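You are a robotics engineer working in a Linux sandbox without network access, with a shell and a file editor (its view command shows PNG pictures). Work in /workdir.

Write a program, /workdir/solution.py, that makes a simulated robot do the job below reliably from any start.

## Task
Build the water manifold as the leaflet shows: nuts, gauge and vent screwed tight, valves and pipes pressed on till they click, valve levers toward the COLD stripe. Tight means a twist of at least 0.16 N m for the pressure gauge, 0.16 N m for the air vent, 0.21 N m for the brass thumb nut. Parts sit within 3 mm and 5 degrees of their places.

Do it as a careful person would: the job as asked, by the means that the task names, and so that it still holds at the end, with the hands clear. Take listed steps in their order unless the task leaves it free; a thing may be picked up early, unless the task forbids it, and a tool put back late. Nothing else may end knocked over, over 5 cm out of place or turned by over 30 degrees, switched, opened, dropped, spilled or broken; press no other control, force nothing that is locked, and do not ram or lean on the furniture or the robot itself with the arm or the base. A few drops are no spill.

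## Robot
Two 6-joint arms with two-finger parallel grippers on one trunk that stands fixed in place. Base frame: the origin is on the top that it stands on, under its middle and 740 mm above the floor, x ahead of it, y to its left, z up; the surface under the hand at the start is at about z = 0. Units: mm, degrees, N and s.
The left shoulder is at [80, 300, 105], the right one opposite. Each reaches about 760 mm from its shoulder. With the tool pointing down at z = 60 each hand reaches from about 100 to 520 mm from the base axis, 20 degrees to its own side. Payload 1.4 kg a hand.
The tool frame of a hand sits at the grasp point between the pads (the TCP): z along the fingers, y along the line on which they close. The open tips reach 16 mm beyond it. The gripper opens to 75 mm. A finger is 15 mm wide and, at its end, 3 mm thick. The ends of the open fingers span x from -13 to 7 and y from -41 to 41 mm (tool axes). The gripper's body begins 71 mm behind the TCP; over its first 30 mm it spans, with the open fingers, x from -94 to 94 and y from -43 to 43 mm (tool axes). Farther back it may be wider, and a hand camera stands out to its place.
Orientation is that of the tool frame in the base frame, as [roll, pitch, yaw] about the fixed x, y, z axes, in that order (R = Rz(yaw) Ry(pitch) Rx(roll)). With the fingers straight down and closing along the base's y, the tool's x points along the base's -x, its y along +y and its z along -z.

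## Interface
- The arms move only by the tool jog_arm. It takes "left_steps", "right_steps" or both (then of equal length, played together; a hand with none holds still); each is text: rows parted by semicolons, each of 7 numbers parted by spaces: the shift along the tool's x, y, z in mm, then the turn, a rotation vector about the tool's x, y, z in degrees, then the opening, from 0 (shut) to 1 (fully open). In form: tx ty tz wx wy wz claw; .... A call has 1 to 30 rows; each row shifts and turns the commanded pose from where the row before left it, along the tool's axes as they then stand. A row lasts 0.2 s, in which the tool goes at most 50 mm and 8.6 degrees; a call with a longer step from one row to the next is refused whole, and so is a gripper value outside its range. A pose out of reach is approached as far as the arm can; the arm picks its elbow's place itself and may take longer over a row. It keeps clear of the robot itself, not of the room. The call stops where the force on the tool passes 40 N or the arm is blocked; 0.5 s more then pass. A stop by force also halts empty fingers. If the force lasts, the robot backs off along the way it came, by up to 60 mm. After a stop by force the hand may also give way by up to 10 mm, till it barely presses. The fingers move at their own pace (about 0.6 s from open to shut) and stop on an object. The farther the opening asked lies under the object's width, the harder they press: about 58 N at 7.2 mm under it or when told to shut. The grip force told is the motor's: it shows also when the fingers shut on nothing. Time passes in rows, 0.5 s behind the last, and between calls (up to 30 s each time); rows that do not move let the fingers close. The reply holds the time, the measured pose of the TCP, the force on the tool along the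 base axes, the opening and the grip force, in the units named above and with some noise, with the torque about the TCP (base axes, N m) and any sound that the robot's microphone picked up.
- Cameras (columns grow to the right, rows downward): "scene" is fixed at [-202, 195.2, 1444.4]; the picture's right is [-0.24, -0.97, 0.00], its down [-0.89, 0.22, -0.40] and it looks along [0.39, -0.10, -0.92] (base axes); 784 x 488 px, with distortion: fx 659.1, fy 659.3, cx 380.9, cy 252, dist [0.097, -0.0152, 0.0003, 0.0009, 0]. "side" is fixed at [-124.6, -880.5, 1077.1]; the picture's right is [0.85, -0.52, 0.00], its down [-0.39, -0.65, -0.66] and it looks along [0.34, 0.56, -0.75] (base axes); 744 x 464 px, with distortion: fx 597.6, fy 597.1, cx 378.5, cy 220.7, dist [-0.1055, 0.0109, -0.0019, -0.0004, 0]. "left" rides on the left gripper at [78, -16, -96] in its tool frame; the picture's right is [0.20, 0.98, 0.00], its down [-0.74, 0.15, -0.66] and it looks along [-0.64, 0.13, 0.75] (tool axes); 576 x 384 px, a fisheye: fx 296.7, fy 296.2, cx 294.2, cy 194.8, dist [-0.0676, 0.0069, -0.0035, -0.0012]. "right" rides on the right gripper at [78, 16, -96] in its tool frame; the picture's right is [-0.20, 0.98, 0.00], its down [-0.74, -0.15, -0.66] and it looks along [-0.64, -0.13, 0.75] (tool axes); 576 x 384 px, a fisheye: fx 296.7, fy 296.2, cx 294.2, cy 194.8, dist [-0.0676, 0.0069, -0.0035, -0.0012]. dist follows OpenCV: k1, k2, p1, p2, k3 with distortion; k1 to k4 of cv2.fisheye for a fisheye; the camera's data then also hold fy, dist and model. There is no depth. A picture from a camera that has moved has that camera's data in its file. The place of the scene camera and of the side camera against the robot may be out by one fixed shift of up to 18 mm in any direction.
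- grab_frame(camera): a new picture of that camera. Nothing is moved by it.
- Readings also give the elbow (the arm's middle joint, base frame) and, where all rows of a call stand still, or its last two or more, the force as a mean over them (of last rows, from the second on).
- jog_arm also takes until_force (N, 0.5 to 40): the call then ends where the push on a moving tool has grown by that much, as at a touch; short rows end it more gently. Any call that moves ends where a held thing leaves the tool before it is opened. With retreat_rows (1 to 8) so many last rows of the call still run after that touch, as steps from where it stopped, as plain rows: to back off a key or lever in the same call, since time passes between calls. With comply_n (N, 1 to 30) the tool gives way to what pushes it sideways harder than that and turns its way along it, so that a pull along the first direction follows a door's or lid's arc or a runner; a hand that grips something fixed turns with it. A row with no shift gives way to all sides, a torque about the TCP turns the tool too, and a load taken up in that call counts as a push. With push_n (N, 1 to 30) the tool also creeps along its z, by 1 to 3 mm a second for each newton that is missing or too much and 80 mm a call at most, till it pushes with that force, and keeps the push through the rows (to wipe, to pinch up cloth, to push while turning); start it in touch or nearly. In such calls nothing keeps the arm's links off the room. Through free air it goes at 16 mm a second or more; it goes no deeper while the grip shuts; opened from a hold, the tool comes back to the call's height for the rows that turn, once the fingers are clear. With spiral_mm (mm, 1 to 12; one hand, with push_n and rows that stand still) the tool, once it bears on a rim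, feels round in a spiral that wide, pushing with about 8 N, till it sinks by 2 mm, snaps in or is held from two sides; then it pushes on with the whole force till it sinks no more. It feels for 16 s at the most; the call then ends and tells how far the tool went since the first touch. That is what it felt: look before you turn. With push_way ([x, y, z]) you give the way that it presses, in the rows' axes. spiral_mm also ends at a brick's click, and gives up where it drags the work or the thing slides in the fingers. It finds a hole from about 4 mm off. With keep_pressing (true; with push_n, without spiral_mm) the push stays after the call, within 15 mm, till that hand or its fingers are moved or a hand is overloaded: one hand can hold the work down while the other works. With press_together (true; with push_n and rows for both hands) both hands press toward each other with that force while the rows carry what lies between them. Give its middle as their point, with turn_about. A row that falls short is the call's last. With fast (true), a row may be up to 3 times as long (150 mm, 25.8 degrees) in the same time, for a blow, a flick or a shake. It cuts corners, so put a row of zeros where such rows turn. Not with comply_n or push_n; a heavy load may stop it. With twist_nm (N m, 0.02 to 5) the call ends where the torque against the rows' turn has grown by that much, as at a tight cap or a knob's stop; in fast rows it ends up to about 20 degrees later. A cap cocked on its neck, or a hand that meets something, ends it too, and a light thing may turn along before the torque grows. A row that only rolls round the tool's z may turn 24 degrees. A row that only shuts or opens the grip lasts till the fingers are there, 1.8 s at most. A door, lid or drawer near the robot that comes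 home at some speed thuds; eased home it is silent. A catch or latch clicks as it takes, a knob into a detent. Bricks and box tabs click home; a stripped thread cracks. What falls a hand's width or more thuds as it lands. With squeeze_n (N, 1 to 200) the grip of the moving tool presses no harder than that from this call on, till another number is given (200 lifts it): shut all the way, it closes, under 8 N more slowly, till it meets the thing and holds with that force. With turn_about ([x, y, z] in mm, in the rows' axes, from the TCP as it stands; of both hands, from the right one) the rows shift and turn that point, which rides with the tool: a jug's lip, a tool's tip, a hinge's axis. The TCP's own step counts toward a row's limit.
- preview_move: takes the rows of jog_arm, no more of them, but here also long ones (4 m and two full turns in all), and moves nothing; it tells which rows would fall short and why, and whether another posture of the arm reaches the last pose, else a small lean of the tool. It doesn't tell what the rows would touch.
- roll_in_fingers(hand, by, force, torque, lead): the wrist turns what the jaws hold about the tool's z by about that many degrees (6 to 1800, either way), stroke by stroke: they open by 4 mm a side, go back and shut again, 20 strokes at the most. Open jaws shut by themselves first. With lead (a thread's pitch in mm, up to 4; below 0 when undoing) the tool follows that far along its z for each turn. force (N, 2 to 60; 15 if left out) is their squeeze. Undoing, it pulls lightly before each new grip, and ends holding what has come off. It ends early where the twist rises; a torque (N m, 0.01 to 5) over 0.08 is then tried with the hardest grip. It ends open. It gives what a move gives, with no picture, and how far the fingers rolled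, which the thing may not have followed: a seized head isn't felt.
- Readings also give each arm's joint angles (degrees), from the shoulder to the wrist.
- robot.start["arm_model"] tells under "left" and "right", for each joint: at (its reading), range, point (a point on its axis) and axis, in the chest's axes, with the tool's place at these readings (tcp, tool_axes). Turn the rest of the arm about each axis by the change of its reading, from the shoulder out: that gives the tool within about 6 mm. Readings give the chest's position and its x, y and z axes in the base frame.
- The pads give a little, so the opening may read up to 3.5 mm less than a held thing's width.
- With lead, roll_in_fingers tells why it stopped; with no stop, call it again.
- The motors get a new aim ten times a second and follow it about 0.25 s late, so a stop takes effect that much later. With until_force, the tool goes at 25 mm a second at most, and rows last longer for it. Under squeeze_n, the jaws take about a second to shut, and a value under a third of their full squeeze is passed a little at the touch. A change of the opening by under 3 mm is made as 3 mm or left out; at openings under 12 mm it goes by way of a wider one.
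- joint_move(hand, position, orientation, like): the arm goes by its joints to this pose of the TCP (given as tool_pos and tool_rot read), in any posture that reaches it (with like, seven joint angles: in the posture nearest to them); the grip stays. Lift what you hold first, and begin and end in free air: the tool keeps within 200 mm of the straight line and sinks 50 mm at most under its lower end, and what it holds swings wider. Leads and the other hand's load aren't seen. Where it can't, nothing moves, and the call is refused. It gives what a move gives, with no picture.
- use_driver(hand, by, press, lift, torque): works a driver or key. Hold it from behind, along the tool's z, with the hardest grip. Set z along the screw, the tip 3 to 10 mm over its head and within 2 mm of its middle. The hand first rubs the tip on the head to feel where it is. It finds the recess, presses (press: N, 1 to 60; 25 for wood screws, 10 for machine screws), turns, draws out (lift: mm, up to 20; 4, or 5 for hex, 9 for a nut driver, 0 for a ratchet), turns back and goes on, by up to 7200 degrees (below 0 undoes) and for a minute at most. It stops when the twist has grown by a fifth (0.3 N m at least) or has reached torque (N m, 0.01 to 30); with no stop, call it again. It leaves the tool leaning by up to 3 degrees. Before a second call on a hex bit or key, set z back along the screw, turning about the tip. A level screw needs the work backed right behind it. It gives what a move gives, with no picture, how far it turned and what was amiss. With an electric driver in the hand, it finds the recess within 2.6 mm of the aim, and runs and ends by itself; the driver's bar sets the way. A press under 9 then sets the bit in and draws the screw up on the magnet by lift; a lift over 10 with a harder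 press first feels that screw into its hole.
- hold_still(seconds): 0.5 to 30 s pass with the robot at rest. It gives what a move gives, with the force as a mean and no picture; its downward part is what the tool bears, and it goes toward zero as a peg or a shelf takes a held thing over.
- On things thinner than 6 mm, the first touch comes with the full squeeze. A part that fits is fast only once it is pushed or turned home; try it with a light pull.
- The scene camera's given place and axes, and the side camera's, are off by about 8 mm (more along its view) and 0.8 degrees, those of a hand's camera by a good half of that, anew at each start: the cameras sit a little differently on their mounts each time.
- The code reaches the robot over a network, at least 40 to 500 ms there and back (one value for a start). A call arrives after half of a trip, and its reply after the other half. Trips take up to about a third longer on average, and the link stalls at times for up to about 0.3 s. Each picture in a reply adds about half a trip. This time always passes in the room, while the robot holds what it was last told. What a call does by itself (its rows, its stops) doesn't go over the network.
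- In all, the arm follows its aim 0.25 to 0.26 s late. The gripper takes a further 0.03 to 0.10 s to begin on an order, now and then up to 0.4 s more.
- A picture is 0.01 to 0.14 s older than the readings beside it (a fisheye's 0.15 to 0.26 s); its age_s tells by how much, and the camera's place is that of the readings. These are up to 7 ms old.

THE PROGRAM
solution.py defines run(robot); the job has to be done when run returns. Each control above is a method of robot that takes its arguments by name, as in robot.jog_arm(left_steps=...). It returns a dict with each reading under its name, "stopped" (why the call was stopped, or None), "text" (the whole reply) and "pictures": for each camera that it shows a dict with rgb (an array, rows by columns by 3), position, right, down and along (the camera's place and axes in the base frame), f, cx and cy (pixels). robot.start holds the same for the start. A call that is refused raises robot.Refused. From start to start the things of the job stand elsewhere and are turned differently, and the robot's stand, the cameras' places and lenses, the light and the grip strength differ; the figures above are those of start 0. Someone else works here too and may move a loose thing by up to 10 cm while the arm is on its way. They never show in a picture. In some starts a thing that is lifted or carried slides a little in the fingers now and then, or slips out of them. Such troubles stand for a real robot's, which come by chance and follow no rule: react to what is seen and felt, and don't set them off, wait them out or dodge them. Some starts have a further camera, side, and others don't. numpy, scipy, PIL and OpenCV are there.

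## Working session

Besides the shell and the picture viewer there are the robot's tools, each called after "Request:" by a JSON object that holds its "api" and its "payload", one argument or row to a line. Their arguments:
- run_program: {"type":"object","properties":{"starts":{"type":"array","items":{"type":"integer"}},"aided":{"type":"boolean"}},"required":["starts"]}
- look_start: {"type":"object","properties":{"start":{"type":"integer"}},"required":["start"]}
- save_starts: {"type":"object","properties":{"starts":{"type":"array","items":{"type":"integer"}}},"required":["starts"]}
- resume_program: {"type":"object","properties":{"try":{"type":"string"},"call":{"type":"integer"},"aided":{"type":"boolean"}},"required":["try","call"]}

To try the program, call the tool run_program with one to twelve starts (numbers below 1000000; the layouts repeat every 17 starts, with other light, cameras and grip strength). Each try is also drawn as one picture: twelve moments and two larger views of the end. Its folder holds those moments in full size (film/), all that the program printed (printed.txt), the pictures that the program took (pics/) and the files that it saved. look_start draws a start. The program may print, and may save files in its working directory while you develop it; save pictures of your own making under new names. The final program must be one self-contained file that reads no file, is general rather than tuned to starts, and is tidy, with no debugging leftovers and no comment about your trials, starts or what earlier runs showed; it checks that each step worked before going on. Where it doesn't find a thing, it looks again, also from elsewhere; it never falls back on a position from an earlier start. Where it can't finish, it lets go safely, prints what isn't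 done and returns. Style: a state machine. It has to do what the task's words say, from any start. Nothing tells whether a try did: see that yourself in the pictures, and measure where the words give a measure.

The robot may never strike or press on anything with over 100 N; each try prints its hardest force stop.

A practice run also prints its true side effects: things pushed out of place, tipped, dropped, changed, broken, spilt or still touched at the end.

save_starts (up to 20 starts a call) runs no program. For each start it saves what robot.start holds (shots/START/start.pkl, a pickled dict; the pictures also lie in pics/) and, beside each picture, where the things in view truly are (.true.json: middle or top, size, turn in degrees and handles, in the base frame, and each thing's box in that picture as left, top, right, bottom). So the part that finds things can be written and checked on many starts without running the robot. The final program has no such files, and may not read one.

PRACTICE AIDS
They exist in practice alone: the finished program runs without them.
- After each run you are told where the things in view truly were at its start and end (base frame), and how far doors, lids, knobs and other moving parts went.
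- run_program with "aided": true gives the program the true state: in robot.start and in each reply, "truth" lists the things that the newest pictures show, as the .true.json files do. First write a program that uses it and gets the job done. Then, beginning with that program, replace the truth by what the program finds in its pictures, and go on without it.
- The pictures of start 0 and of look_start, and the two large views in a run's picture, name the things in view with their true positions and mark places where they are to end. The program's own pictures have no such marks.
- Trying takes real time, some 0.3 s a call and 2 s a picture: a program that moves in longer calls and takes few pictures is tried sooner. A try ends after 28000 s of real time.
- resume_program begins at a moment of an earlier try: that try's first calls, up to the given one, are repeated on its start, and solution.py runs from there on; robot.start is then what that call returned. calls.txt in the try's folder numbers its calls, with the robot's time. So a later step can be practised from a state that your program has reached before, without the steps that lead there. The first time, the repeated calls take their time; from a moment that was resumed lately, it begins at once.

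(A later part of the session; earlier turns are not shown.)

```bash
cd /workdir && cat src/08_bench.py src/09_planning.py
```

```text
# --------------------------------------------------------------------- what is on the table

CHART_STEP = 4
CHART = np.dstack([map_places()[::CHART_STEP, ::CHART_STEP], np.zeros(np.array(MAP_SHAPE) // CHART_STEP)])
OWN_SPACE = (CHART[..., 0] < 440) & (np.abs(CHART[..., 1]) < 390)
SURE = 0.45
LOOK_NOISE = np.diag([0.8, 0.8, 0.8, 0.4, 0.4, 0.4]) ** 2


def merged(*estimates):
    """The pose and the information that several pairs of pose and information come to."""
    base = estimates[0][0]
    total = sum(information for _, information in estimates)
    pull = sum(information @ untwist(inv(base) @ T) for T, information in estimates)
    return base @ twist(np.linalg.solve(total + 1e-3 * np.eye(6), pull)), total


@dataclass(eq=False)
class Part:
    """A loose part, and what the looks since it last moved have told about its pose."""
    kind: Kind
    pose: np.ndarray
    quality: float = 0.0
    hole: tuple = None
    failures: int = 0
    information: np.ndarray = field(default_factory=lambda: np.zeros((6, 6)))

    @property
    def centre(self):
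        return apply(self.pose, self.kind.middle)

    @property
    def body(self):
        return self.kind.solids, self.pose

    def move(self, pose, quality):
        self.pose, self.quality, self.information = pose, quality, np.zeros((6, 6))

    def turn_by(self, symmetry):
        """Describes the same place of the part in another of its equal frames."""
        R = np.kron(np.eye(2), symmetry[:3, :3])
        R[:3, 3:] = np.radians(np.cross(symmetry[:3, 3], symmetry[:3, :3].T).T)
        self.pose, self.information = self.pose @ symmetry, R.T @ self.information @ R

    def update(self, sighting):
        kind, pose, told = self.kind, sighting.pose, sighting.fit.information
        estimates = [(pose, told @ np.linalg.inv(np.eye(6) + LOOK_NOISE @ told) + belief(pose, 30, 15))]
        distance, angle = gap(self.pose, pose)
        if distance < 7 and angle < 14:
            estimates.append((self.pose, 0.3 * self.information))
        else:
            self.quality = 0.0
        pose, self.information = merged(*estimates)
        rest, level = kind.resting(pose)
        if level:
            rest = rest @ max(kind.symmetries, key=lambda S: np.trace(inv(pose) @ rest @ S))
            pose = merged((pose, self.information), (rest, belief(rest, (1e3, 1e3, 1.5), (0.3, 0.3, 1e3))))[0]
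        self.pose, self.quality = pose, max(self.quality, sighting.quality)

    def clashes_with(self, other):
        """Whether this part and another one, or a sighting, claim the same room."""
        if CLAMP in (self.kind, other.kind) and NUT in (self.kind, other.kind):
            return False
        mine = apply(self.pose, self.kind.middle + 0.6 * (self.kind.hull - self.kind.middle))
        theirs = apply(other.pose, other.kind.middle + 0.6 * (other.kind.hull - other.kind.middle))
        return norm(mine[:, None] - theirs).min() < 5


@dataclass(frozen=True)
class Joint:
    """How a part goes onto its seat. Heights are those of its foot above the seat.

    Out of line it first touches at the height entry; within the radius play it slips on. Led to the
    height probe, it is felt to be on if it gets below the height caught.
    """
    way: str
    entry: float
    probe: float
    caught: float
    play: float
    torque: float = 0.0
    turns: float = 0.0


@dataclass(eq=False)
class Step:
    """One part of the leaflet. It is placed once the part is on its seat, and done once it is fast."""
    panel: int
    kind: Kind
    seat: np.ndarray
    joint: Joint
    carrier: "Step" = None
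    placed: bool = False
    fast: bool = False
    done: bool = False
    failures: int = 0
    fastenings: int = 0
    turned: float = 0.0

    @property
    def rise(self):
        """How high the part still stands above its seat, by the turns that it has had."""
        return 0.0 if self.fast else 1.3 * max(self.joint.turns - self.turned / 360, 0.0)

    def solids(self):
        return [solid.placed(self.seat) for solid in self.kind.solids]


def leaflet():
    rows, ends = ((RED, BAR_Y), (BLUE, -BAR_Y)), (-SADDLE_X, SADDLE_X)
    bars = {colour: Step(2, BARS[colour], shift(0, y, 13.7), Joint("lay", 27, 11, 19.5, 2.0)) for colour, y in rows}
    clamps = [Step(3, CLAMP, shift(x, 0, 41.8), Joint("lay", 25, 11, 16.5, 1.3)) for x in ends]
    nuts = [Step(4, NUT, shift(x, 0, 53.8), Joint("screw", 13, 4, 8.2, 1.3, 0.21, 5.6)) for x in ends]
    nipple = Joint("screw", 8.5, 1, 6.0, 1.8, 0.16, 3.75)
    fittings = [Step(5, kind, shift(NIPPLE_X, y, 48), nipple, bars[colour])
                for kind, (colour, y) in zip((VENT, GAUGE), rows)]
    valves = [Step(6 + (colour == BLUE), VALVES[colour], shift(x, y, 48), Joint("press", 19.5, 7, 13.5, 2.5),
                   bars[colour]) for colour, y in rows for x in STUB_XS]
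    pipes = [Step(8, PIPES[valve.kind.solids[1].colour], shift(z=35) @ valve.seat, Joint("press", 21, 8, 13.5, 1.5),
                  valve) for valve in valves]
    return [*bars.values(), *clamps, *nuts, *fittings, *valves, *pipes]


class Chart:
    """Where the table has been seen to be bare, where it is blocked, and where a look may be worthwhile."""

    def __init__(self):
        self.seen, self.wood, self.ridges = np.zeros((3, *CHART.shape[:2]))
        self.stood_on = np.zeros(CHART.shape[:2], bool)
        self.interest = 1.0 * in_workspace(CHART)

    def note(self, view, bodies, weight=1.0):
        uv = view.project(CHART)
        shows = view.inside(uv, 8) & (sample(view.mask(bodies + view.cover, 5).astype(np.uint8), uv) == 0)
        trust = weight * shows * (unit(view.eye - CHART)[..., 2] - 0.35).clip(0)
        mm = view.focal[0] / max(view.eye[2], 250)
        light = np.log(cv2.GaussianBlur(view.rgb[..., 1].astype(np.float32), (0, 0), 1.8 * mm) + 4)
        grooves = cv2.morphologyEx(light, cv2.MORPH_BLACKHAT, square(2 * round(7 * mm) + 1))
        self.seen += trust
        self.wood += trust * (view.colours(uv)[..., WOOD] > 0.5)
        self.ridges += trust * sample(cv2.GaussianBlur(np.minimum(grooves, 0.4), (0, 0), 5.5 * mm), uv)
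        self.interest *= 1 - 0.9 * shows * sight_value(view.eye, CHART)

    def mark(self, bodies):
        """Notes that what hides the table here is no wall."""
        self.stood_on |= grown(height_map(bodies), 20)[::CHART_STEP, ::CHART_STEP] > 0

    def bare(self):
        return (self.wood > 0.6 * self.seen) & (self.ridges < 0.07 * self.seen)

    def blocked(self):
        """The leaflet, the walls and any other wide stretch that is not seen to be table."""
        other = (~OWN_SPACE & ~self.stood_on & (self.wood <= 0.6 * self.seen)).astype(np.uint8)
        return cv2.morphologyEx(cv2.morphologyEx(other, cv2.MORPH_CLOSE, square(3)), cv2.MORPH_OPEN, square(7)) > 0

    def walls(self):
        """Heights of what blocks the table. They rise away from the robot, as a leaning leaflet does."""
        blocked = self.blocked()
        total = np.cumsum(blocked, 0)
        run = total - np.maximum.accumulate(np.where(blocked, 0, total), 0)
        heights = np.where(blocked, 40 + 1.7 * run * CHART_STEP * CELL, 0)
        return np.kron(heights, np.ones((CHART_STEP, CHART_STEP))).astype(np.float32)

    def wonder(self, place, radius):
        """Makes a look round a place worthwhile."""
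        self.interest = np.maximum(self.interest, np.exp(-norm(CHART[..., :2] - place[:2]) / radius))


class Bench:
    """The plate with what has been built on it, the rack and the loose parts."""

    def __init__(self):
        self.plate, self.rack, self.loose, self.steps = None, None, [], leaflet()
        self.chart, self.dropped, self.mishaps = Chart(), set(), []

    def assembly(self, without=()):
        """The solids of the plate and of all that is on it, in the plate's frame."""
        return PLATE.solids + [solid for step in self.steps if step.placed and step not in without
                               for solid in step.solids]

    def built(self, without=()):
        return [] if self.plate is None else [(self.assembly(without), self.plate)]

    def bodies(self, without=()):
        rack = [] if self.rack is None else [(RACK_WOOD, self.rack)]
        return self.built(without) + rack + [part.body for part in self.loose if part not in without]

    def heights(self, without=()):
        """The height map of all but some loose parts or a step."""
        return np.maximum(height_map(self.bodies(without)), self.chart.walls())

    def parts(self, kind):
        return [part for part in self.loose if part.kind is kind]

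    def lacking(self, kind, quality=0.0):
        """How many more parts of a kind are needed than have been seen that well."""
        return (sum(step.kind is kind and not step.placed for step in self.steps)
                - sum(part.quality >= quality for part in self.parts(kind)))

    def lose(self, part):
        self.loose.remove(part)
        self.chart.wonder(part.centre, 110)

    def drop(self, kind, place):
        self.dropped.add(kind)
        self.chart.wonder(place, 130)

    def on_plate(self, part):
        return (np.abs(apply(inv(self.plate), part.centre)[:2]) < (185, 95)).all()

    def absorb(self, view, reach):
        """Brings the known parts within reach of a view up to date, adds new ones, and returns both."""
        self.dropped = {kind for kind in self.dropped if self.lacking(kind, SURE) > 0}
        evidence = Evidence(view)
        if self.dropped or any(self.on_plate(part) and not part.hole for part in self.loose):
            evidence.explain(self.built())
        else:
            evidence.hide(view.mask(self.built(), 3))
        seen, doubted = self.find_rack(evidence, reach), {}
        for part in sorted((part for part in self.loose if not part.hole), key=lambda part: -part.kind.radius):
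            if self.on_plate(part):
                evidence.show(view.mask([part.body], 2))
            sighting = Sighting(evidence, part.kind, Fit(part.pose, None))
            if sighting.visible > 0.3 and norm(part.centre - view.eye) < reach + part.kind.radius:
                sighting = examine(evidence, part.kind, part.pose, self.bodies([part]))
                if not sighting.sure:
                    doubted[part] = sighting
                    continue
                part.update(sighting)
                seen.append(part)
            evidence.hide(view.mask([part.body], 3))
        others = self.built() + [part.body for part in seen]
        needed = [step.kind for step in self.steps if not step.placed]
        pipes = [kind for kind in PIPES.values() if kind in self.dropped or kind in (part.kind for part in doubted)]
        for kinds in (BARS.values(), SMALL_KINDS + pipes):
            for sighting in recognise(evidence, [kind for kind in kinds if kind in needed], others, reach):
                seen += self.admit(sighting, doubted)
        for part, sighting in doubted.items():
            if part in self.loose and part not in seen:
                if sighting.refuted:
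                    self.lose(part)
                elif sighting.clear and sighting.quality > 0.6 * part.quality:
                    part.update(sighting)
                    seen.append(part)
        self.chart.note(view, self.bodies())
        self.chart.mark(self.bodies([part for part in self.loose if part.quality < SURE and not part.hole]))
        return [part for part in seen if part in self.loose]

    def admit(self, sighting, doubted):
        """Takes in a newly recognised part, unless one that has been seen better is in its place."""
        rivals = [part for part in self.loose if part.clashes_with(sighting)]
        if any(part.quality > 1.2 * sighting.quality and not (part in doubted and doubted[part].refuted)
               for part in rivals):
            return []
        if any(step.placed and Part(step.kind, self.plate @ step.seat).clashes_with(sighting) for step in self.steps):
            return []
        part = next((part for part in rivals if part.kind is sighting.kind), Part(sighting.kind, sighting.pose))
        self.loose = [other for other in self.loose if other not in rivals] + [part]
        part.move(sighting.pose, 0.0)
        part.update(sighting)
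        return [part]

    def find_rack(self, evidence, reach):
        """Places the rack by the pipes that are still in it, and returns these if they are seen."""
        racked = [part for part in self.loose if part.hole]
        holes = RACK_HOLES if self.rack is None else tuple(sorted(part.hole for part in racked))
        if not holes:
            return []
        kind, view, sighting = rack_kind(holes), evidence.view, None
        others = self.built() + [part.body for part in self.loose if not part.hole]
        if self.rack is not None:
            sighting = Sighting(evidence, kind, Fit(self.rack, None))
            if sighting.visible > 0.4 and norm(self.rack[:3, 3] - view.eye) < reach + 80:
                prior = belief(self.rack, (15, 15, 2), (0.5, 0.5, 2))
                sighting = Sighting(evidence, kind, fit(view, kind.solids, self.rack, prior, others, (10, 6, 3, 2)))
            elif racked[0].quality > 0:
                evidence.hide(view.mask([part.body for part in racked], 4))
                return []
        if sighting is None or sighting.fit.count == 0 or sighting.share < 0.2:
            if sighting is not None and sighting.fit.count and sighting.refuted and racked[0].quality > 0:
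                self.chart.wonder(self.rack[:3, 3], 110)
                for part in racked:
                    part.quality = 0.0
            sighting = next((found for found in recognise(evidence, [kind], others, reach + 80)
                             if found.visible > 0.9), None)
        if sighting is None or not sighting.clear:
            return []
        if self.rack is None:
            racked = [Part(PIPES[hole[0]], sighting.pose, hole=hole) for hole in holes]
            self.loose += racked
        self.rack = shift(z=sighting.pose[2, 3]) @ levelled(sighting.pose)
        for part in racked:
            part.move(self.rack @ shift(*part.hole[1:], 8), max(sighting.quality, SURE))
        evidence.hide(view.mask([part.body for part in racked], 3))
        return racked


# -------------------------------------------------------------------- choosing grips and stops

NEVER = 1e6
WIDE_GAP, NARROW_GAP = 20, 10
GRIP_SLACK, STOP_COST = 2.0, 16.0
FINGERTIP = np.array([0.5, 0.0, 16.0])


def tilt_of(tools):
    return angle_between(tools[..., :3, 2], -UP)


def top_of(kind, poses):
    return apply(poses, kind.hull)[..., 2].max(-1)


def opening_for(width, room):
    return min(round(width + room), FULL_OPENING)


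def lifted(tools, by):
    """Tool poses moved up the way that keeps a part between the fingers."""
    closing = tools[..., :3, 1]
    way = unit(UP - closing * closing[..., 2:]) * np.asarray(by)[..., None]
    return shift(*np.moveaxis(way, -1, 0)) @ tools


def leaned(arm, tools):
    """Tool poses leaned outward a little, where the arm would not reach them otherwise."""
    poses = tools.reshape(-1, 4, 4).copy()
    across = np.cross(UP, unit((poses[:, :3, 3] - shoulder(arm.side)) * [1, 1, 0]))
    short = np.arange(len(poses))
    for _ in range(4):
        short = short[margin(arm.solve(poses[short])) < 3]
        if len(short):
            poses[short, :3, :3] = (Rotation.from_rotvec(-3.5 * across[short], degrees=True).as_matrix()
                                    @ poses[short, :3, :3])
    return poses.reshape(tools.shape)


def hovering(arm, tools, tops):
    """Poses above tool poses in which the fingertips are clear of parts of these heights."""
    return leaned(arm, lifted(tools, np.clip(tops + 8 - apply(tools, [FINGERTIP])[..., 0, 2], 18, 45)))


def pose_costs(terrain, tools, widths, tops, straight):
    """How awkward it is to open and shut the fingers round parts at many tool poses.

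    From there the tool has to rise by the length straight without leaning, and on over the part's top.
    """
    shape, tools, arm = tools.shape[:-2], tools.reshape(-1, 4, 4), terrain.arm
    costs = np.full(len(tools), NEVER)
    index = np.flatnonzero((tools[:, 2, 2] < -0.4) & (np.abs(tools[:, 2, 1]) < 0.35))
    index = index[margin(arm.solve(tools[index])) > 2.5]
    tools, widths, tops = tools[index], *(np.broadcast_to(each, shape).ravel()[index] for each in (widths, tops))
    q = arm.solve(tools)
    room = np.minimum(margin(q), margin(arm.solve(lifted(tools, straight))))
    reached = (room > 2.5) & (margin(arm.solve(hovering(arm, tools, tops))) > 2.5)
    for width in np.unique(widths):
        k = np.flatnonzero(reached & (widths == width))
        k = k[terrain.admits(q[k], opening_for(width, NARROW_GAP), TIGHT)]
        costs[index[k]] = (8 * ~terrain.admits(q[k], opening_for(width, WIDE_GAP), TIGHT)
                           + 4 * ~terrain.admits(q[k], opening_for(width, WIDE_GAP), NEAR)
                           + 8 * np.exp(-room[k] / 6) + 5 * np.exp((14 - q[k, 2]) / 20)
                           + tilt_of(tools[k]) / 12 + 12 * np.abs(tools[k, 2, 1]))
    return costs.reshape(shape)


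def widest_opening(terrain, tool, width, rooms=(WIDE_GAP, 15, NARROW_GAP, 7)):
    """As wide an opening round a part as its surroundings allow."""
    q = terrain.arm.solve(tool[None])
    return opening_for(width, next((room for room in rooms if terrain.admits(q, opening_for(width, room), TIGHT)[0]),
                                   rooms[-1]))


def longest_arc(terrain, seat, hold, width, top, straight):
    """The longest clockwise sweep of a hold round the axis of a seat: its first angle and its span."""
    angles = np.arange(0, -720, -5.0)
    tools = seat @ turn("z", angles) @ hold
    free = pose_costs(terrain, tools, width, top, straight) < NEVER
    free[1:] &= np.abs(np.diff(terrain.arm.solve(tools)[:, 5])) < 30
    spans = [5.0 * (np.argmin(np.r_[free[first:], False]) - 1) for first in range(72)]
    return angles[np.argmax(spans)], max(spans)


def stop_places(bench, part, heights):
    """How much bare table there is round each place, and some roomy places near the plate and a part."""
    free = (heights[::CHART_STEP, ::CHART_STEP] < 1) & bench.chart.bare()
    room = cv2.distanceTransform(np.pad(free, 1).astype(np.uint8), cv2.DIST_L2, 5)[1:-1, 1:-1] * CHART_STEP * CELL
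    merit = np.minimum(room, 100) - 0.12 * norm(CHART - bench.plate[:3, 3]) - 0.04 * norm(CHART - part.centre)
    reach = shoulder_range(CHART)
    merit[(room < 40) | (reach < 170) | (reach > 480) | (CHART[..., 0] < 90)] = -np.inf
    places = []
    while len(places) < 26 and merit.max() > -np.inf:
        places.append(CHART[np.unravel_index(merit.argmax(), merit.shape)])
        merit[norm(CHART - places[-1]) < 60] = -np.inf
    return room, places


class Route:
    """The cheapest chain of grips, and of stops on the table between them, from a part to its seat.

    A bold route pays no heed to small parts that lie in the fingers' way.
    """

    def __init__(self, bench, hands, part, step, bold=False):
        self.bench, self.hands, self.part, self.kind, self.step = bench, hands, part, part.kind, step
        self.bold = bold
        self.heights = bench.heights(self.ignored())
        self.terrains = {hand: Terrain(self.heights, hand.arm, 0.0) for hand in hands}
        self.seat = bench.plate @ step.seat
        self.finish = {hand: self.seat_costs(hand, self.kind.grips, self.kind.widths).min(0)
                       + self.kind.grip_costs / 2 for hand in hands}
        self.onward, self.stops = dict(self.finish), None

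    def ignored(self):
        return [other for other in self.bench.loose if other is self.part or self.bold and other.kind in SMALL_KINDS]

    def costs(self, hand, poses, holds, widths, straight=8.0):
        """For each pose of the part, each of its symmetries and each hold: how awkward that hold is there."""
        found = [np.zeros((0, len(self.kind.symmetries), len(holds)))]
        batch = max(1, 12000 // (len(self.kind.symmetries) * len(holds)))
        for some in (poses[first:first + batch] for first in range(0, len(poses), batch)):
            tools = some[:, None, None] @ self.kind.symmetries[:, None] @ holds
            found.append(pose_costs(self.terrains[hand], tools, widths, top_of(self.kind, some)[:, None, None],
                                    straight))
            for failed, tool in self.bench.mishaps:
                if failed is hand:
                    found[-1] += 14 * (np.abs((tools - tool)[..., :3, :]) < (0.25, 0.25, 0.25, 15)).all((-1, -2))
        return np.concatenate(found)

    def grip_costs(self, hand, poses, straight=8.0):
        return self.costs(hand, poses, self.kind.grips, self.kind.widths, straight) + self.kind.grip_costs / 2

    def seat_costs(self, hand, holds, widths):
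        costs = self.costs(hand, self.seat[None], holds, widths, self.step.joint.entry + 6)[0]
        tilts = tilt_of(self.seat @ self.kind.symmetries[:, None] @ holds)
        if self.step.joint.way == "screw":
            return np.max([np.roll(costs, k, 0) for k in range(3)], 0) + 0.6 * tilts
        if self.step.joint.way == "press":
            return costs + (0.25 if self.kind.round else 2.0) * np.maximum(tilts - 15, 0)
        return costs

    def add_stops(self):
        """Works out what it costs to go on from each stop, and from each grip by way of up to three stops."""
        room, places = stop_places(self.bench, self.part, self.heights)
        self.stops = np.zeros((0, 2, 4, 4))
        for stop in self.kind.stops:
            yaws = np.arange(0, 1 if self.kind.round and abs(stop[0][2, 2]) > 0.99 else 360, 30)
            moves = np.array([shift(*place) @ turn("z", yaws) for place in places]).reshape(-1, 1, 4, 4)
            self.stops = np.concatenate([self.stops, moves @ np.array(stop)])
        under = tuple(index // CHART_STEP for index in cells(apply(self.stops[:, 0], self.kind.hull)[..., :2]))
        self.stops = self.stops[(room[under] > 22).all(1)]
        toppled = np.abs(self.stops[:, 0] - self.stops[:, 1]).max((1, 2)) > 0.01
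        puts = {hand: self.grip_costs(hand, self.stops[:, 0]).min(1) for hand in self.hands}
        takes = {hand: puts[hand].copy() for hand in self.hands}
        for hand in self.hands:
            takes[hand][toppled] = self.grip_costs(hand, self.stops[toppled, 1]).min(1) + 10
        for _ in range(3):
            self.stop_values = STOP_COST + np.min([(takes[hand] + self.onward[hand]).min(1) for hand in self.hands], 0)
            self.onward = {hand: np.minimum(self.finish[hand],
                                            (puts[hand] + self.stop_values[:, None]).min(0, initial=NEVER))
                           for hand in self.hands}

    def pick(self, busy):
        """The hand, the symmetry and the grip to take the part with, or None."""
        here = {hand: self.grip_costs(hand, self.part.pose[None], draw_of(self.part))[0] + 2 * (hand is not busy)
                for hand in self.hands}
        if min(costs.min() for costs in here.values()) >= NEVER:
            return None
        if min((here[hand] + self.onward[hand]).min() for hand in self.hands) > 2 * STOP_COST:
            self.add_stops()
        totals = np.array([here[hand] + self.onward[hand] for hand in self.hands])
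        k, symmetry, grip = np.unravel_index(totals.argmin(), totals.shape)
        return (self.hands[k], self.kind.symmetries[symmetry], grip) if totals.min() < NEVER else None

    def put(self, hand, grasp, width, seat_allowed=True):
        """Where to take the held part: a stop, or None for its seat, and the symmetry to do that in."""
        hold, symmetries = (inv(grasp) @ shift(z=-GRIP_SLACK))[None], self.kind.symmetries
        direct = self.seat_costs(hand, hold, width)[:, 0] + (0 if seat_allowed else NEVER)
        if direct.min() > 1.6 * STOP_COST and self.stops is None:
            self.add_stops()
        if self.stops is not None and len(self.stops):
            costs = (self.costs(hand, self.stops[:, 0], hold, width)[..., 0]
                     + np.minimum(self.stop_values, NEVER / 2)[:, None])
            if costs.min() < min(direct.min(), NEVER):
                stop, symmetry = np.unravel_index(costs.argmin(), costs.shape)
                return self.stops[stop], symmetries[symmetry]
        if direct.min() >= NEVER:
            raise Setback(f"there is no place to put the {self.kind.name}")
        return None, symmetries[direct.argmin()]


def draw_of(part):
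    """How far a part has to be drawn straight up before it is free."""
    return 38.0 if part.hole else 8.0
```

```bash
cd /workdir && cat src/10_skills.py src/11_joints.py
```

```text
# ------------------------------------------------------------------- moving, looking, gripping

SLIDES = np.array([twist([x, 0, z, 0, angle, 0])
                   for x, z, angle in grid(range(-9, 10, 3), range(-6, 16, 3), range(-24, 25, 6))])


@dataclass
class Hold:
    """A part between the fingers of a hand, with its pose in the tool's frame and how well it shows."""
    hand: Hand
    part: Part
    grasp: np.ndarray
    width: float
    score: float = 1.0
    span: float = 0.0

    @property
    def pose(self):
        return self.hand.tool @ self.grasp

    @property
    def empty(self):
        return self.hand.width < 0.5 * self.width

    def tool_for(self, pose):
        return pose @ inv(self.grasp)


class Crew:
    """Both hands at the bench. Only one is busy at a time, while the other waits high up."""

    def __init__(self, robot):
        self.robot, self.bench = robot, Bench()
        self.hands = [Hand(robot, name) for name in SIDE]
        self.busy, self.hold, self.floor = self.hands[0], None, 130.0
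        self.chance, self.plate_confirmed = np.random.default_rng(0), False

    def other(self, hand):
        return self.hands[hand is self.hands[0]]

    def terrain(self, hand, without=()):
        return Terrain(self.bench.heights(without), hand.arm, self.floor)

    def load(self, hand):
        return apply(self.hold.grasp, self.hold.part.kind.hull) if self.hold and self.hold.hand is hand else None

    def go(self, hand, q, opening=None):
        """Takes an arm to a posture by a free way, where its fingers are to have the given opening."""
        if q is not PARKED:
            self.park(self.other(hand))
            self.busy = hand
        terrain, load = self.terrain(hand), self.load(hand)
        if opening is not None and (terrain.admits(hand.q[None], opening, NEAR)[0] or opening < hand.opening):
            hand.opening = opening
        width = round(hand.width) if load is not None else hand.opening
        path = find_path(terrain, hand.q, q, width, load)
        if path is None:
            raise Setback(f"the {hand.name} arm has no free way")
        hand.follow(path, lambda postures: terrain.admits(postures, width, ROOMY, load))
        if opening is not None and hand.opening != opening:
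            hand.set_opening(opening)

    def park(self, hand):
        if np.abs(hand.q - PARKED).max() > 8:
            self.go(hand, PARKED)

    def go_above(self, hand, tool, opening=None):
        """Goes to just short of a pose that is to be reached with a run-up. Empty fingers open fully if they can."""
        q = hand.joints_for(tool, -1.0) - DOWNWARD * FRICTION_LEAD * RUN_UP[0]
        q = np.clip(q, LIMITS[:, 0] + 1.5, LIMITS[:, 1] - 1.5)
        if opening is not None and self.terrain(hand).admits(q[None], FULL_OPENING, NEAR)[0]:
            opening = FULL_OPENING
        self.go(hand, q, opening)

    def go_and_face(self, hands, target, distances, steepness, bearing=None):
        """Points the camera of the first of these hands that can at a target, and returns that hand."""
        heights = self.bench.heights()
        for distance, hand in itertools.product(distances, hands):
            q, steep = viewpoints(hand.arm, target, distance)
            load, terrain = self.load(hand), Terrain(heights, hand.arm, self.floor)
            ok = terrain.admits(q, FULL_OPENING, WIDE, load) & (margin(q) > 4) & (steep < 62)
            if ok.any():
                q, eyes = q[ok], (hand.arm.frames(q[ok])[-1] @ hand.mount)[:, :3, 3]
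                sight = target + unit(eyes - target)[:, None] * np.arange(40, 160, 10)[:, None]
                cost = (8 * np.abs(steep[ok] - steepness) + 0.1 * travel_cost(q, hand.q)
                        + 400 * (heights[cells(sight[..., :2])] > sight[..., 2]).any(1))
                if bearing is not None:
                    cost += 4 * np.abs(wrap(heading(target - eyes) - heading(target - shoulder(hand.side)) - bearing))
                self.go(hand, q[cost.argmin()], FULL_OPENING if load is None else None)
                return hand
        return None

    def go_exploring(self):
        """Takes a camera to where it sees most of what is of interest. Returns its hand, if there is any such."""
        chart, heights, best = self.bench.chart, self.bench.heights(), (1.2, None, None)
        interest = cv2.blur(chart.interest * (heights[::CHART_STEP, ::CHART_STEP] < 170), (4, 4))[::4, ::4]
        points, weights = CHART[::4, ::4][interest > 0.04], interest[interest > 0.04] ** 1.5
        for hand in self.hands if len(points) else ():
            q = np.vstack([self.chance.uniform([-110, -40, 30, 0, 30, -115], [110, 50, 140, 86, 150, 115], (2500, 6)),
                           viewpoints(hand.arm, points[weights.argmax()], 300)[0][::3]])
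            q = q[Terrain(heights, hand.arm, self.floor).admits(q, FULL_OPENING, ROOMY)][-900:]
            if len(q):
                gains = hand.coverage(q, points) @ weights
                gains /= 1 + travel_cost(q, hand.q) / 3000 + 0.5 * (hand is not self.busy)
                best = max(best, (gains.max(), hand, q[gains.argmax()]), key=lambda option: option[0])
        _, hand, q = best
        if hand is not None:
            chart.interest *= 1 - 0.5 * np.vstack([hand.coverage(q[None], row) for row in CHART])
            self.go(hand, q, FULL_OPENING)
        return hand

    def overview(self, picture):
        """The view of the fixed camera, in which the robot is left out."""
        view = View(picture, given_pose(picture), wood_tone([picture["rgb"]]))
        view.cover = [(STAND, np.eye(4))] + [body for hand in self.hands for body in arm_bodies(hand.side, hand.q)]
        return view

    def view_of(self, hand, picture, q, slack):
        view = hand.view_of(picture, q, slack)
        view.cover += [(STAND, np.eye(4)), *arm_bodies(-hand.side, PARKED)]
        return view

    def look(self, hand):
        """A new view from a hand's camera, in which a part that the hand holds has been found anew."""
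        view = self.view_of(hand, hand.picture(), hand.q, hand.slack)
        if self.load(hand) is not None:
            self.feel(view)
            view.cover.append((self.hold.part.kind.solids, self.hold.pose))
        return view

    def feel(self, view):
        """Measures how the held part sits between the fingers, where it may have slid."""
        hold, kind, tool = self.hold, self.hold.part.kind, self.hold.hand.tool
        if hold.empty:
            raise Setback(f"the {kind.name} has slipped out")
        others = self.bench.bodies()

        def fitted(pose):
            lever = np.eye(6)
            lever[:3, 3:] = np.radians(np.cross(np.eye(3), apply(inv(pose), tool[:3, 3])).T)
            prior = lever.T @ belief(pose, (2.0, 0.6, 2.0), (1.5, 2.0, 1.5), tool) @ lever
            return fit(view, kind.solids, pose, prior, others, (12, 7, 4, 2, 2))

        found = fitted(hold.pose)
        if found.score < min(hold.score - 0.08, 0.55):
            poses = tool @ SLIDES @ hold.grasp
            votes = Evidence(view).weigh(kind, poses)[0][:, 0]
            slid = max((fitted(pose) for pose in poses[np.argsort(-votes)[:9:3]]), key=lambda each: each.score)
            found = slid if slid.score > found.score + 0.08 else found
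        hold.grasp, hold.score = inv(tool) @ found.pose, found.score

    def take(self, hand, part, grip, terrain):
        """From just above a part, goes down, shuts the fingers on it and lifts it."""
        kind, width = part.kind, part.kind.widths[grip]
        tool = part.pose @ kind.grips[grip]
        above = hovering(hand.arm, tool, top_of(kind, part.pose))
        hand.opening = widest_opening(terrain, tool, width)
        hand.settle(above, 2.0, 2)
        blocked = hand.glide(tool) or hand.tool[2, 3] - tool[2, 3] > 5
        off = untwist(inv(hand.tool) @ tool) * [1, 0, 1, 0, 1, 0]
        if not blocked:
            hand.set_opening(0)
        if blocked or not -5 < hand.width - width < 4:
            part.quality = 0.0
            self.withdraw(hand, widest_opening(terrain, tool, max(width, hand.width * (not blocked))), above)
            raise Setback(f"the fingers did not get hold of the {kind.name}")
        self.bench.loose.remove(part)
        self.hold = Hold(hand, part, twist(off) @ inv(kind.grips[grip]), hand.width)
        hand.carry(kind.weight, apply(self.hold.grasp, kind.middle))
        clear = lifted(tool, draw_of(part)) if part.hole else above
        part.hole = None
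        if hand.glide(clear, 12, rest=True):
            raise Setback(f"the {kind.name} does not come up")

    def withdraw(self, hand, opening, above):
        """Opens the fingers gently and lifts them clear."""
        hand.relax()
        hand.set_opening(opening)
        hand.carry(0.0, np.zeros(3))
        hand.glide(above, 10, rest=True)

    def release(self, without=()):
        """Lets go of the held part where it is."""
        hand, kind, width, pose = self.hold.hand, self.hold.part.kind, self.hold.width, self.hold.pose
        self.hold = None
        opening = widest_opening(self.terrain(hand, without), lifted(hand.tool, GRIP_SLACK), width)
        self.withdraw(hand, opening, hovering(hand.arm, hand.tool, top_of(kind, pose)))

    def let_go(self):
        """Lowers a part that is still held onto whatever is under it, and opens the fingers."""
        if self.hold is not None:
            hand, points = self.hold.hand, apply(self.hold.pose, self.hold.part.kind.hull)
            fall = (points[:, 2] - self.bench.heights()[cells(points[:, :2])]).min()
            hand.glide(shift(z=-max(fall, 0)) @ hand.tool, 10)
            self.release()

    def set_down(self, pose, rest):
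        """Takes the held part to a pose on the table, after a look that the place is free, and lets go."""
        hold, hand, part = self.hold, self.hold.hand, self.hold.part
        self.go_above(hand, leaned(hand.arm, lifted(hold.tool_for(pose), 12)))
        self.bench.absorb(self.look(hand), 260)
        if grown(self.bench.heights(), 8)[cells(apply(pose, part.kind.hull)[:, :2])].max() > 1:
            raise Setback(f"the place for the {part.kind.name} is not free")
        hand.settle(lifted(hold.tool_for(pose), 7), 3.0, 1)
        hand.glide(lifted(hold.tool_for(pose), -1.5), 4)
        stays = np.allclose(pose, rest)
        part.move(shift(*(hold.pose - pose)[:2, 3]) @ rest, SURE if stays else 0.0)
        self.bench.loose.append(part)
        self.release([part])


# ------------------------------------------------------------------------- making the joints

OFFSETS = grid(*[np.arange(-6, 6.1, 0.5)] * 2)
PRESSES, THUMB_PRESSES = (22.0, 29.0, 36.0), (26.0, 34.0, 50.0)
LONGEST_STROKE, TIGHTENING = 205.0, 2.2


class Groping:
    """Where a hole may lie about the place at which it was seen, given where a part has not gone in."""

    def __init__(self, play, sight):
        along = OFFSETS @ unit(sight[:2])
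        spread = (along / 1.5) ** 2 + (norm(OFFSETS) ** 2 - along ** 2) / 1.1 ** 2
        self.play, self.chances = play, (1 + spread / 4) ** -3.0

    def best(self):
        return OFFSETS[(sigmoid((self.play - norm(OFFSETS[:, None] - OFFSETS)) / 0.45) @ self.chances).argmax()]

    def missed(self, offset):
        self.chances *= 1 - 0.85 * sigmoid((self.play - norm(OFFSETS - offset)) / 0.35)


class Fitter(Crew):
    """A crew that can bring parts onto their seats and make them fast."""

    def sight_seat(self, view, step):
        """A step's seat as a close view has it, which is what counts for the hand that took the view."""
        bench = self.bench
        found = fit(view, bench.assembly([step]), bench.plate, belief(bench.plate, (3, 3, 1.5), (0.3, 0.3, 0.8)),
                    [part.body for part in bench.loose], (12, 7, 4, 2, 2))
        if found.score < 0.36:
            if not self.plate_confirmed:
                raise Astray("the plate is not where it was")
            return bench.plate @ step.seat
        bench.plate = levelled(bench.plate @ twist(0.4 * untwist(inv(bench.plate) @ found.pose)))
        if step.carrier is None:
            return found.pose @ step.seat
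        kind, carrier = step.carrier.kind, found.pose @ step.carrier.seat
        prior = belief(carrier, (0.5, 0.5, 0.15), (0.1, 0.1, 2.0 if kind.radius < 50 else 0.15))
        rest = [(bench.assembly([step, step.carrier]), found.pose)]
        refined = fit(view, kind.solids, carrier, prior, rest, (5, 3, 2))
        return (refined.pose if refined.score > 0.4 else carrier) @ inv(step.carrier.seat) @ step.seat

    def see_placed(self, step):
        """What the busy hand's camera makes of a placed part."""
        view = self.look(self.busy)
        pose = self.sight_seat(view, step) @ shift(z=step.rise)
        prior = belief(pose, (1.5, 1.5, 3.0), (1.0, 1.0, 4.0))
        found = fit(view, step.kind.solids, pose, prior, self.bench.bodies([step]), (8, 5, 3, 2))
        return Sighting(Evidence(view), step.kind, found), untwist(inv(pose) @ found.pose)

    def foot(self, seat):
        """Where the held part's foot is, from its seat along the world's axes."""
        return (self.hold.pose - seat)[:3, 3]

    def peck(self, joint, seat, groping):
        """Tries once to lower the held part onto its seat. Returns the seat as felt, or None."""
        hand, offset = self.hold.hand, groping.best()
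        tool = shift(*offset) @ self.hold.tool_for(seat)
        hand.settle(shift(z=joint.entry + 3) @ tool, 1.2, 2)
        hand.glide(shift(z=joint.probe) @ tool, 3.5)
        foot = self.foot(seat)
        groping.missed(foot[:2])
        if foot[2] < joint.caught:
            return shift(*foot[:2]) @ seat
        self.back_off(joint, tool)
        return None

    def back_off(self, joint, tool):
        self.hold.hand.glide(leaned(self.hold.hand.arm, shift(z=joint.entry + 8) @ tool), 6)

    def lay(self, step, seat):
        """Lowers a part that is in its guides all the way. Tells whether it stays on its seat."""
        self.hold.hand.glide(shift(z=-2) @ self.hold.tool_for(seat), 5)
        step.fast = self.foot(seat)[2] < 8
        return step.fast

    def bear_down(self, hand, point, forces, slipped):
        """Presses harder and harder at a point of the tool until something clicks, and tells whether it did."""
        clicks, last = hand.clicks, 4.0
        for force in forces:
            stopped = hand.exert(-UP * np.linspace(last, force, 5)[1:, None], point)
            last = force
            if stopped or hand.clicks > clicks or slipped():
                break
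        if not stopped:
            hand.exert(-UP * np.linspace(last, 0, 3)[1:, None], point)
        return hand.clicks > clicks

    def press(self, step, seat):
        """Presses the held part home."""
        hand, clicks = self.hold.hand, self.hold.hand.clicks
        hand.glide(shift(z=1) @ self.hold.tool_for(seat), 4)
        point = apply(self.hold.grasp, step.kind.middle * UP)
        step.fast = hand.clicks > clicks or self.bear_down(hand, point, PRESSES, lambda: self.foot(seat)[2] < -6)
        return True

    def face_thread(self, step):
        """Turns the held part's frame to where the longest first stroke begins."""
        hold, seat = self.hold, self.bench.plate @ step.seat @ shift(z=step.rise)
        start, span = longest_arc(self.terrain(hold.hand), seat, inv(hold.grasp), hold.width,
                                  top_of(step.kind, seat), step.joint.entry + 6 - step.rise)
        hold.grasp, hold.span = hold.grasp @ turn("z", -start), np.clip(span, 10, LONGEST_STROKE)

    def screw_on(self, step, seat):
        """Gives the held part its first turn, and tells by a light pull whether the thread has taken it."""
        hold, hand = self.hold, self.hold.hand
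        turns = np.linspace(0, hold.span, int(hold.span / 8) + 2)
        hand.sweep(hold.tool_for(shift(z=step.rise) @ seat @ turn("z", -turns)), 3.0)
        before = hand.tool
        if hold.span > 140:
            hand.glide(leaned(hand.arm, shift(z=6.5) @ before), 3)
            if hand.tool[2, 3] - before[2, 3] > 3.8:
                hand.glide(leaned(hand.arm, shift(z=step.joint.entry + 8 - step.rise) @ before), 6)
                raise Setback(f"the thread has not taken the {step.kind.name}")
        step.turned = hold.span
        return True

    def face_step(self, hand, step, above, opening):
        """Goes above a placed part with empty fingers, and returns its seat as seen from there."""
        self.go_above(hand, above, opening)
        seat = self.sight_seat(self.look(hand), step)
        hand.opening = opening
        return seat

    def thumb(self, step):
        """Presses a placed part home from above, with the tips of the shut fingers."""
        yaw, tilt = grid(range(0, 360, 15), (0, 8, 16, 24, 32)).T
        holds = shift(z=step.kind.top) @ turn("z", yaw) @ turn("y", 180 - tilt) @ shift(*-FINGERTIP)
        tools = self.bench.plate @ step.seat @ holds
        costs = np.array([pose_costs(self.terrain(hand, [step]), tools, 0.0, 0.0, step.joint.entry + 4)
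                          + tilt / 6 + 3 * (hand is not self.busy) for hand in self.hands])
        if costs.min() >= NEVER:
            raise Setback(f"no finger gets onto the {step.kind.name}")
        k, best = np.unravel_index(costs.argmin(), costs.shape)
        hand, lift = self.hands[k], shift(z=step.joint.entry + 4)
        tool = self.face_step(hand, step, lift @ tools[best], 0) @ holds[best]
        hand.settle(lift @ tool, 1.5, 2)
        clicks = hand.clicks
        hand.glide(tool, 4)
        step.fast = hand.clicks > clicks or self.bear_down(hand, FINGERTIP, THUMB_PRESSES, lambda: False)
        hand.glide(lift @ tool, 8, rest=True)
        hand.set_opening(opening_for(30, WIDE_GAP))

    def best_strokes(self, step):
        """The hand and the hold that turn a placed part the farthest at a stroke, and that arc."""
        kind, options = step.kind, []
        seat = self.bench.plate @ step.seat @ shift(z=GRIP_SLACK)
        for hand in self.hands:
            terrain = self.terrain(hand, [step])
            for hold, width in zip(kind.grips, kind.widths):
                if tilt_of(hold) < 21:
                    start, span = longest_arc(terrain, seat, hold, width, top_of(kind, seat) + step.rise, step.rise)
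                    span = min(span, LONGEST_STROKE)
                    merit = span - 3 * tilt_of(hold) + 10 * (hand is self.busy)
                    options += [(merit, hand, turn("z", start) @ hold, width, span)] * bool(span >= 30)
        if not options:
            raise Setback(f"no hand can turn the {kind.name}")
        return max(options, key=lambda option: option[0])[1:]

    def screw_down(self, step):
        """Runs a placed part down its thread, stroke by stroke, and tightens it."""
        hand, hold, width, span = self.best_strokes(step)
        terrain, angles = self.terrain(hand, [step]), np.linspace(0, span, int(span / 8) + 2)

        def tools(seat, turns):
            return shift(z=step.rise) @ seat @ turn("z", -turns) @ hold

        def above(tool):
            return hovering(hand.arm, tool, top_of(step.kind, seat) + step.rise)

        seat = self.bench.plate @ step.seat
        opening = min(widest_opening(terrain, lifted(tool, GRIP_SLACK), width) for tool in tools(seat, angles))
        seat = seen = self.face_step(hand, step, above(tools(seat, 0.0)), opening)
        hand.settle(above(tools(seat, 0.0)), 1.8, 2)
        try:
            hand.glide(tools(seat, 0.0))
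            for _ in range(int(360 * (step.joint.turns + 3) / span) + 2):
                hand.opening, begun = 0, 0.0
                if step.turned > 360 * (step.joint.turns - 0.5):
                    begun = self.tighten(hand, step, seat[:3, 3], width, span)
                    if step.fast:
                        break
                stopped = hand.sweep(tools(seat, np.r_[begun, angles[angles > begun + 2], span]), 2.0,
                                     squeeze_n=410 / width)
                if abs(hand.width - width) > 5:
                    raise Setback(f"the {step.kind.name} is not between the fingers")
                reached = np.clip(wrap(heading(tools(seat, span / 2)[:3, 1]) - heading(hand.tool[:3, 1])) + span / 2,
                                  10, span)
                step.turned += reached - begun
                drift = (hand.tool @ inv(hold) - seat)[:2, 3] * (not stopped)
                seat = shift(*np.clip((seat - seen)[:2, 3] + 0.35 * drift, -4, 4)) @ seen
                hand.opening = opening
                hand.sweep(tools(seat, np.r_[np.linspace(reached, 6, int(reached / 15) + 2), 2, 0]), fast=True)
        finally:
            self.withdraw(hand, opening, above(hand.tool))

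    def tighten(self, hand, step, centre, width, span):
        """Twists with the hardest grip, by small steps, until the part stays or proves to run freely."""
        hand.set_opening(0)
        torque, total, firm = TIGHTENING * step.joint.torque, 0.0, 0
        while abs(hand.width - width) < 5 and total < span - 10 and not step.fast:
            gave, left = hand.wring(centre, torque)
            total, firm = total + max(gave, 0.2), firm + 1 if left > 0.72 * torque else 0
            step.fast = firm >= 3
            if total > 4 and left < 0.25 * torque:
                break
        step.turned += total
        return total
```

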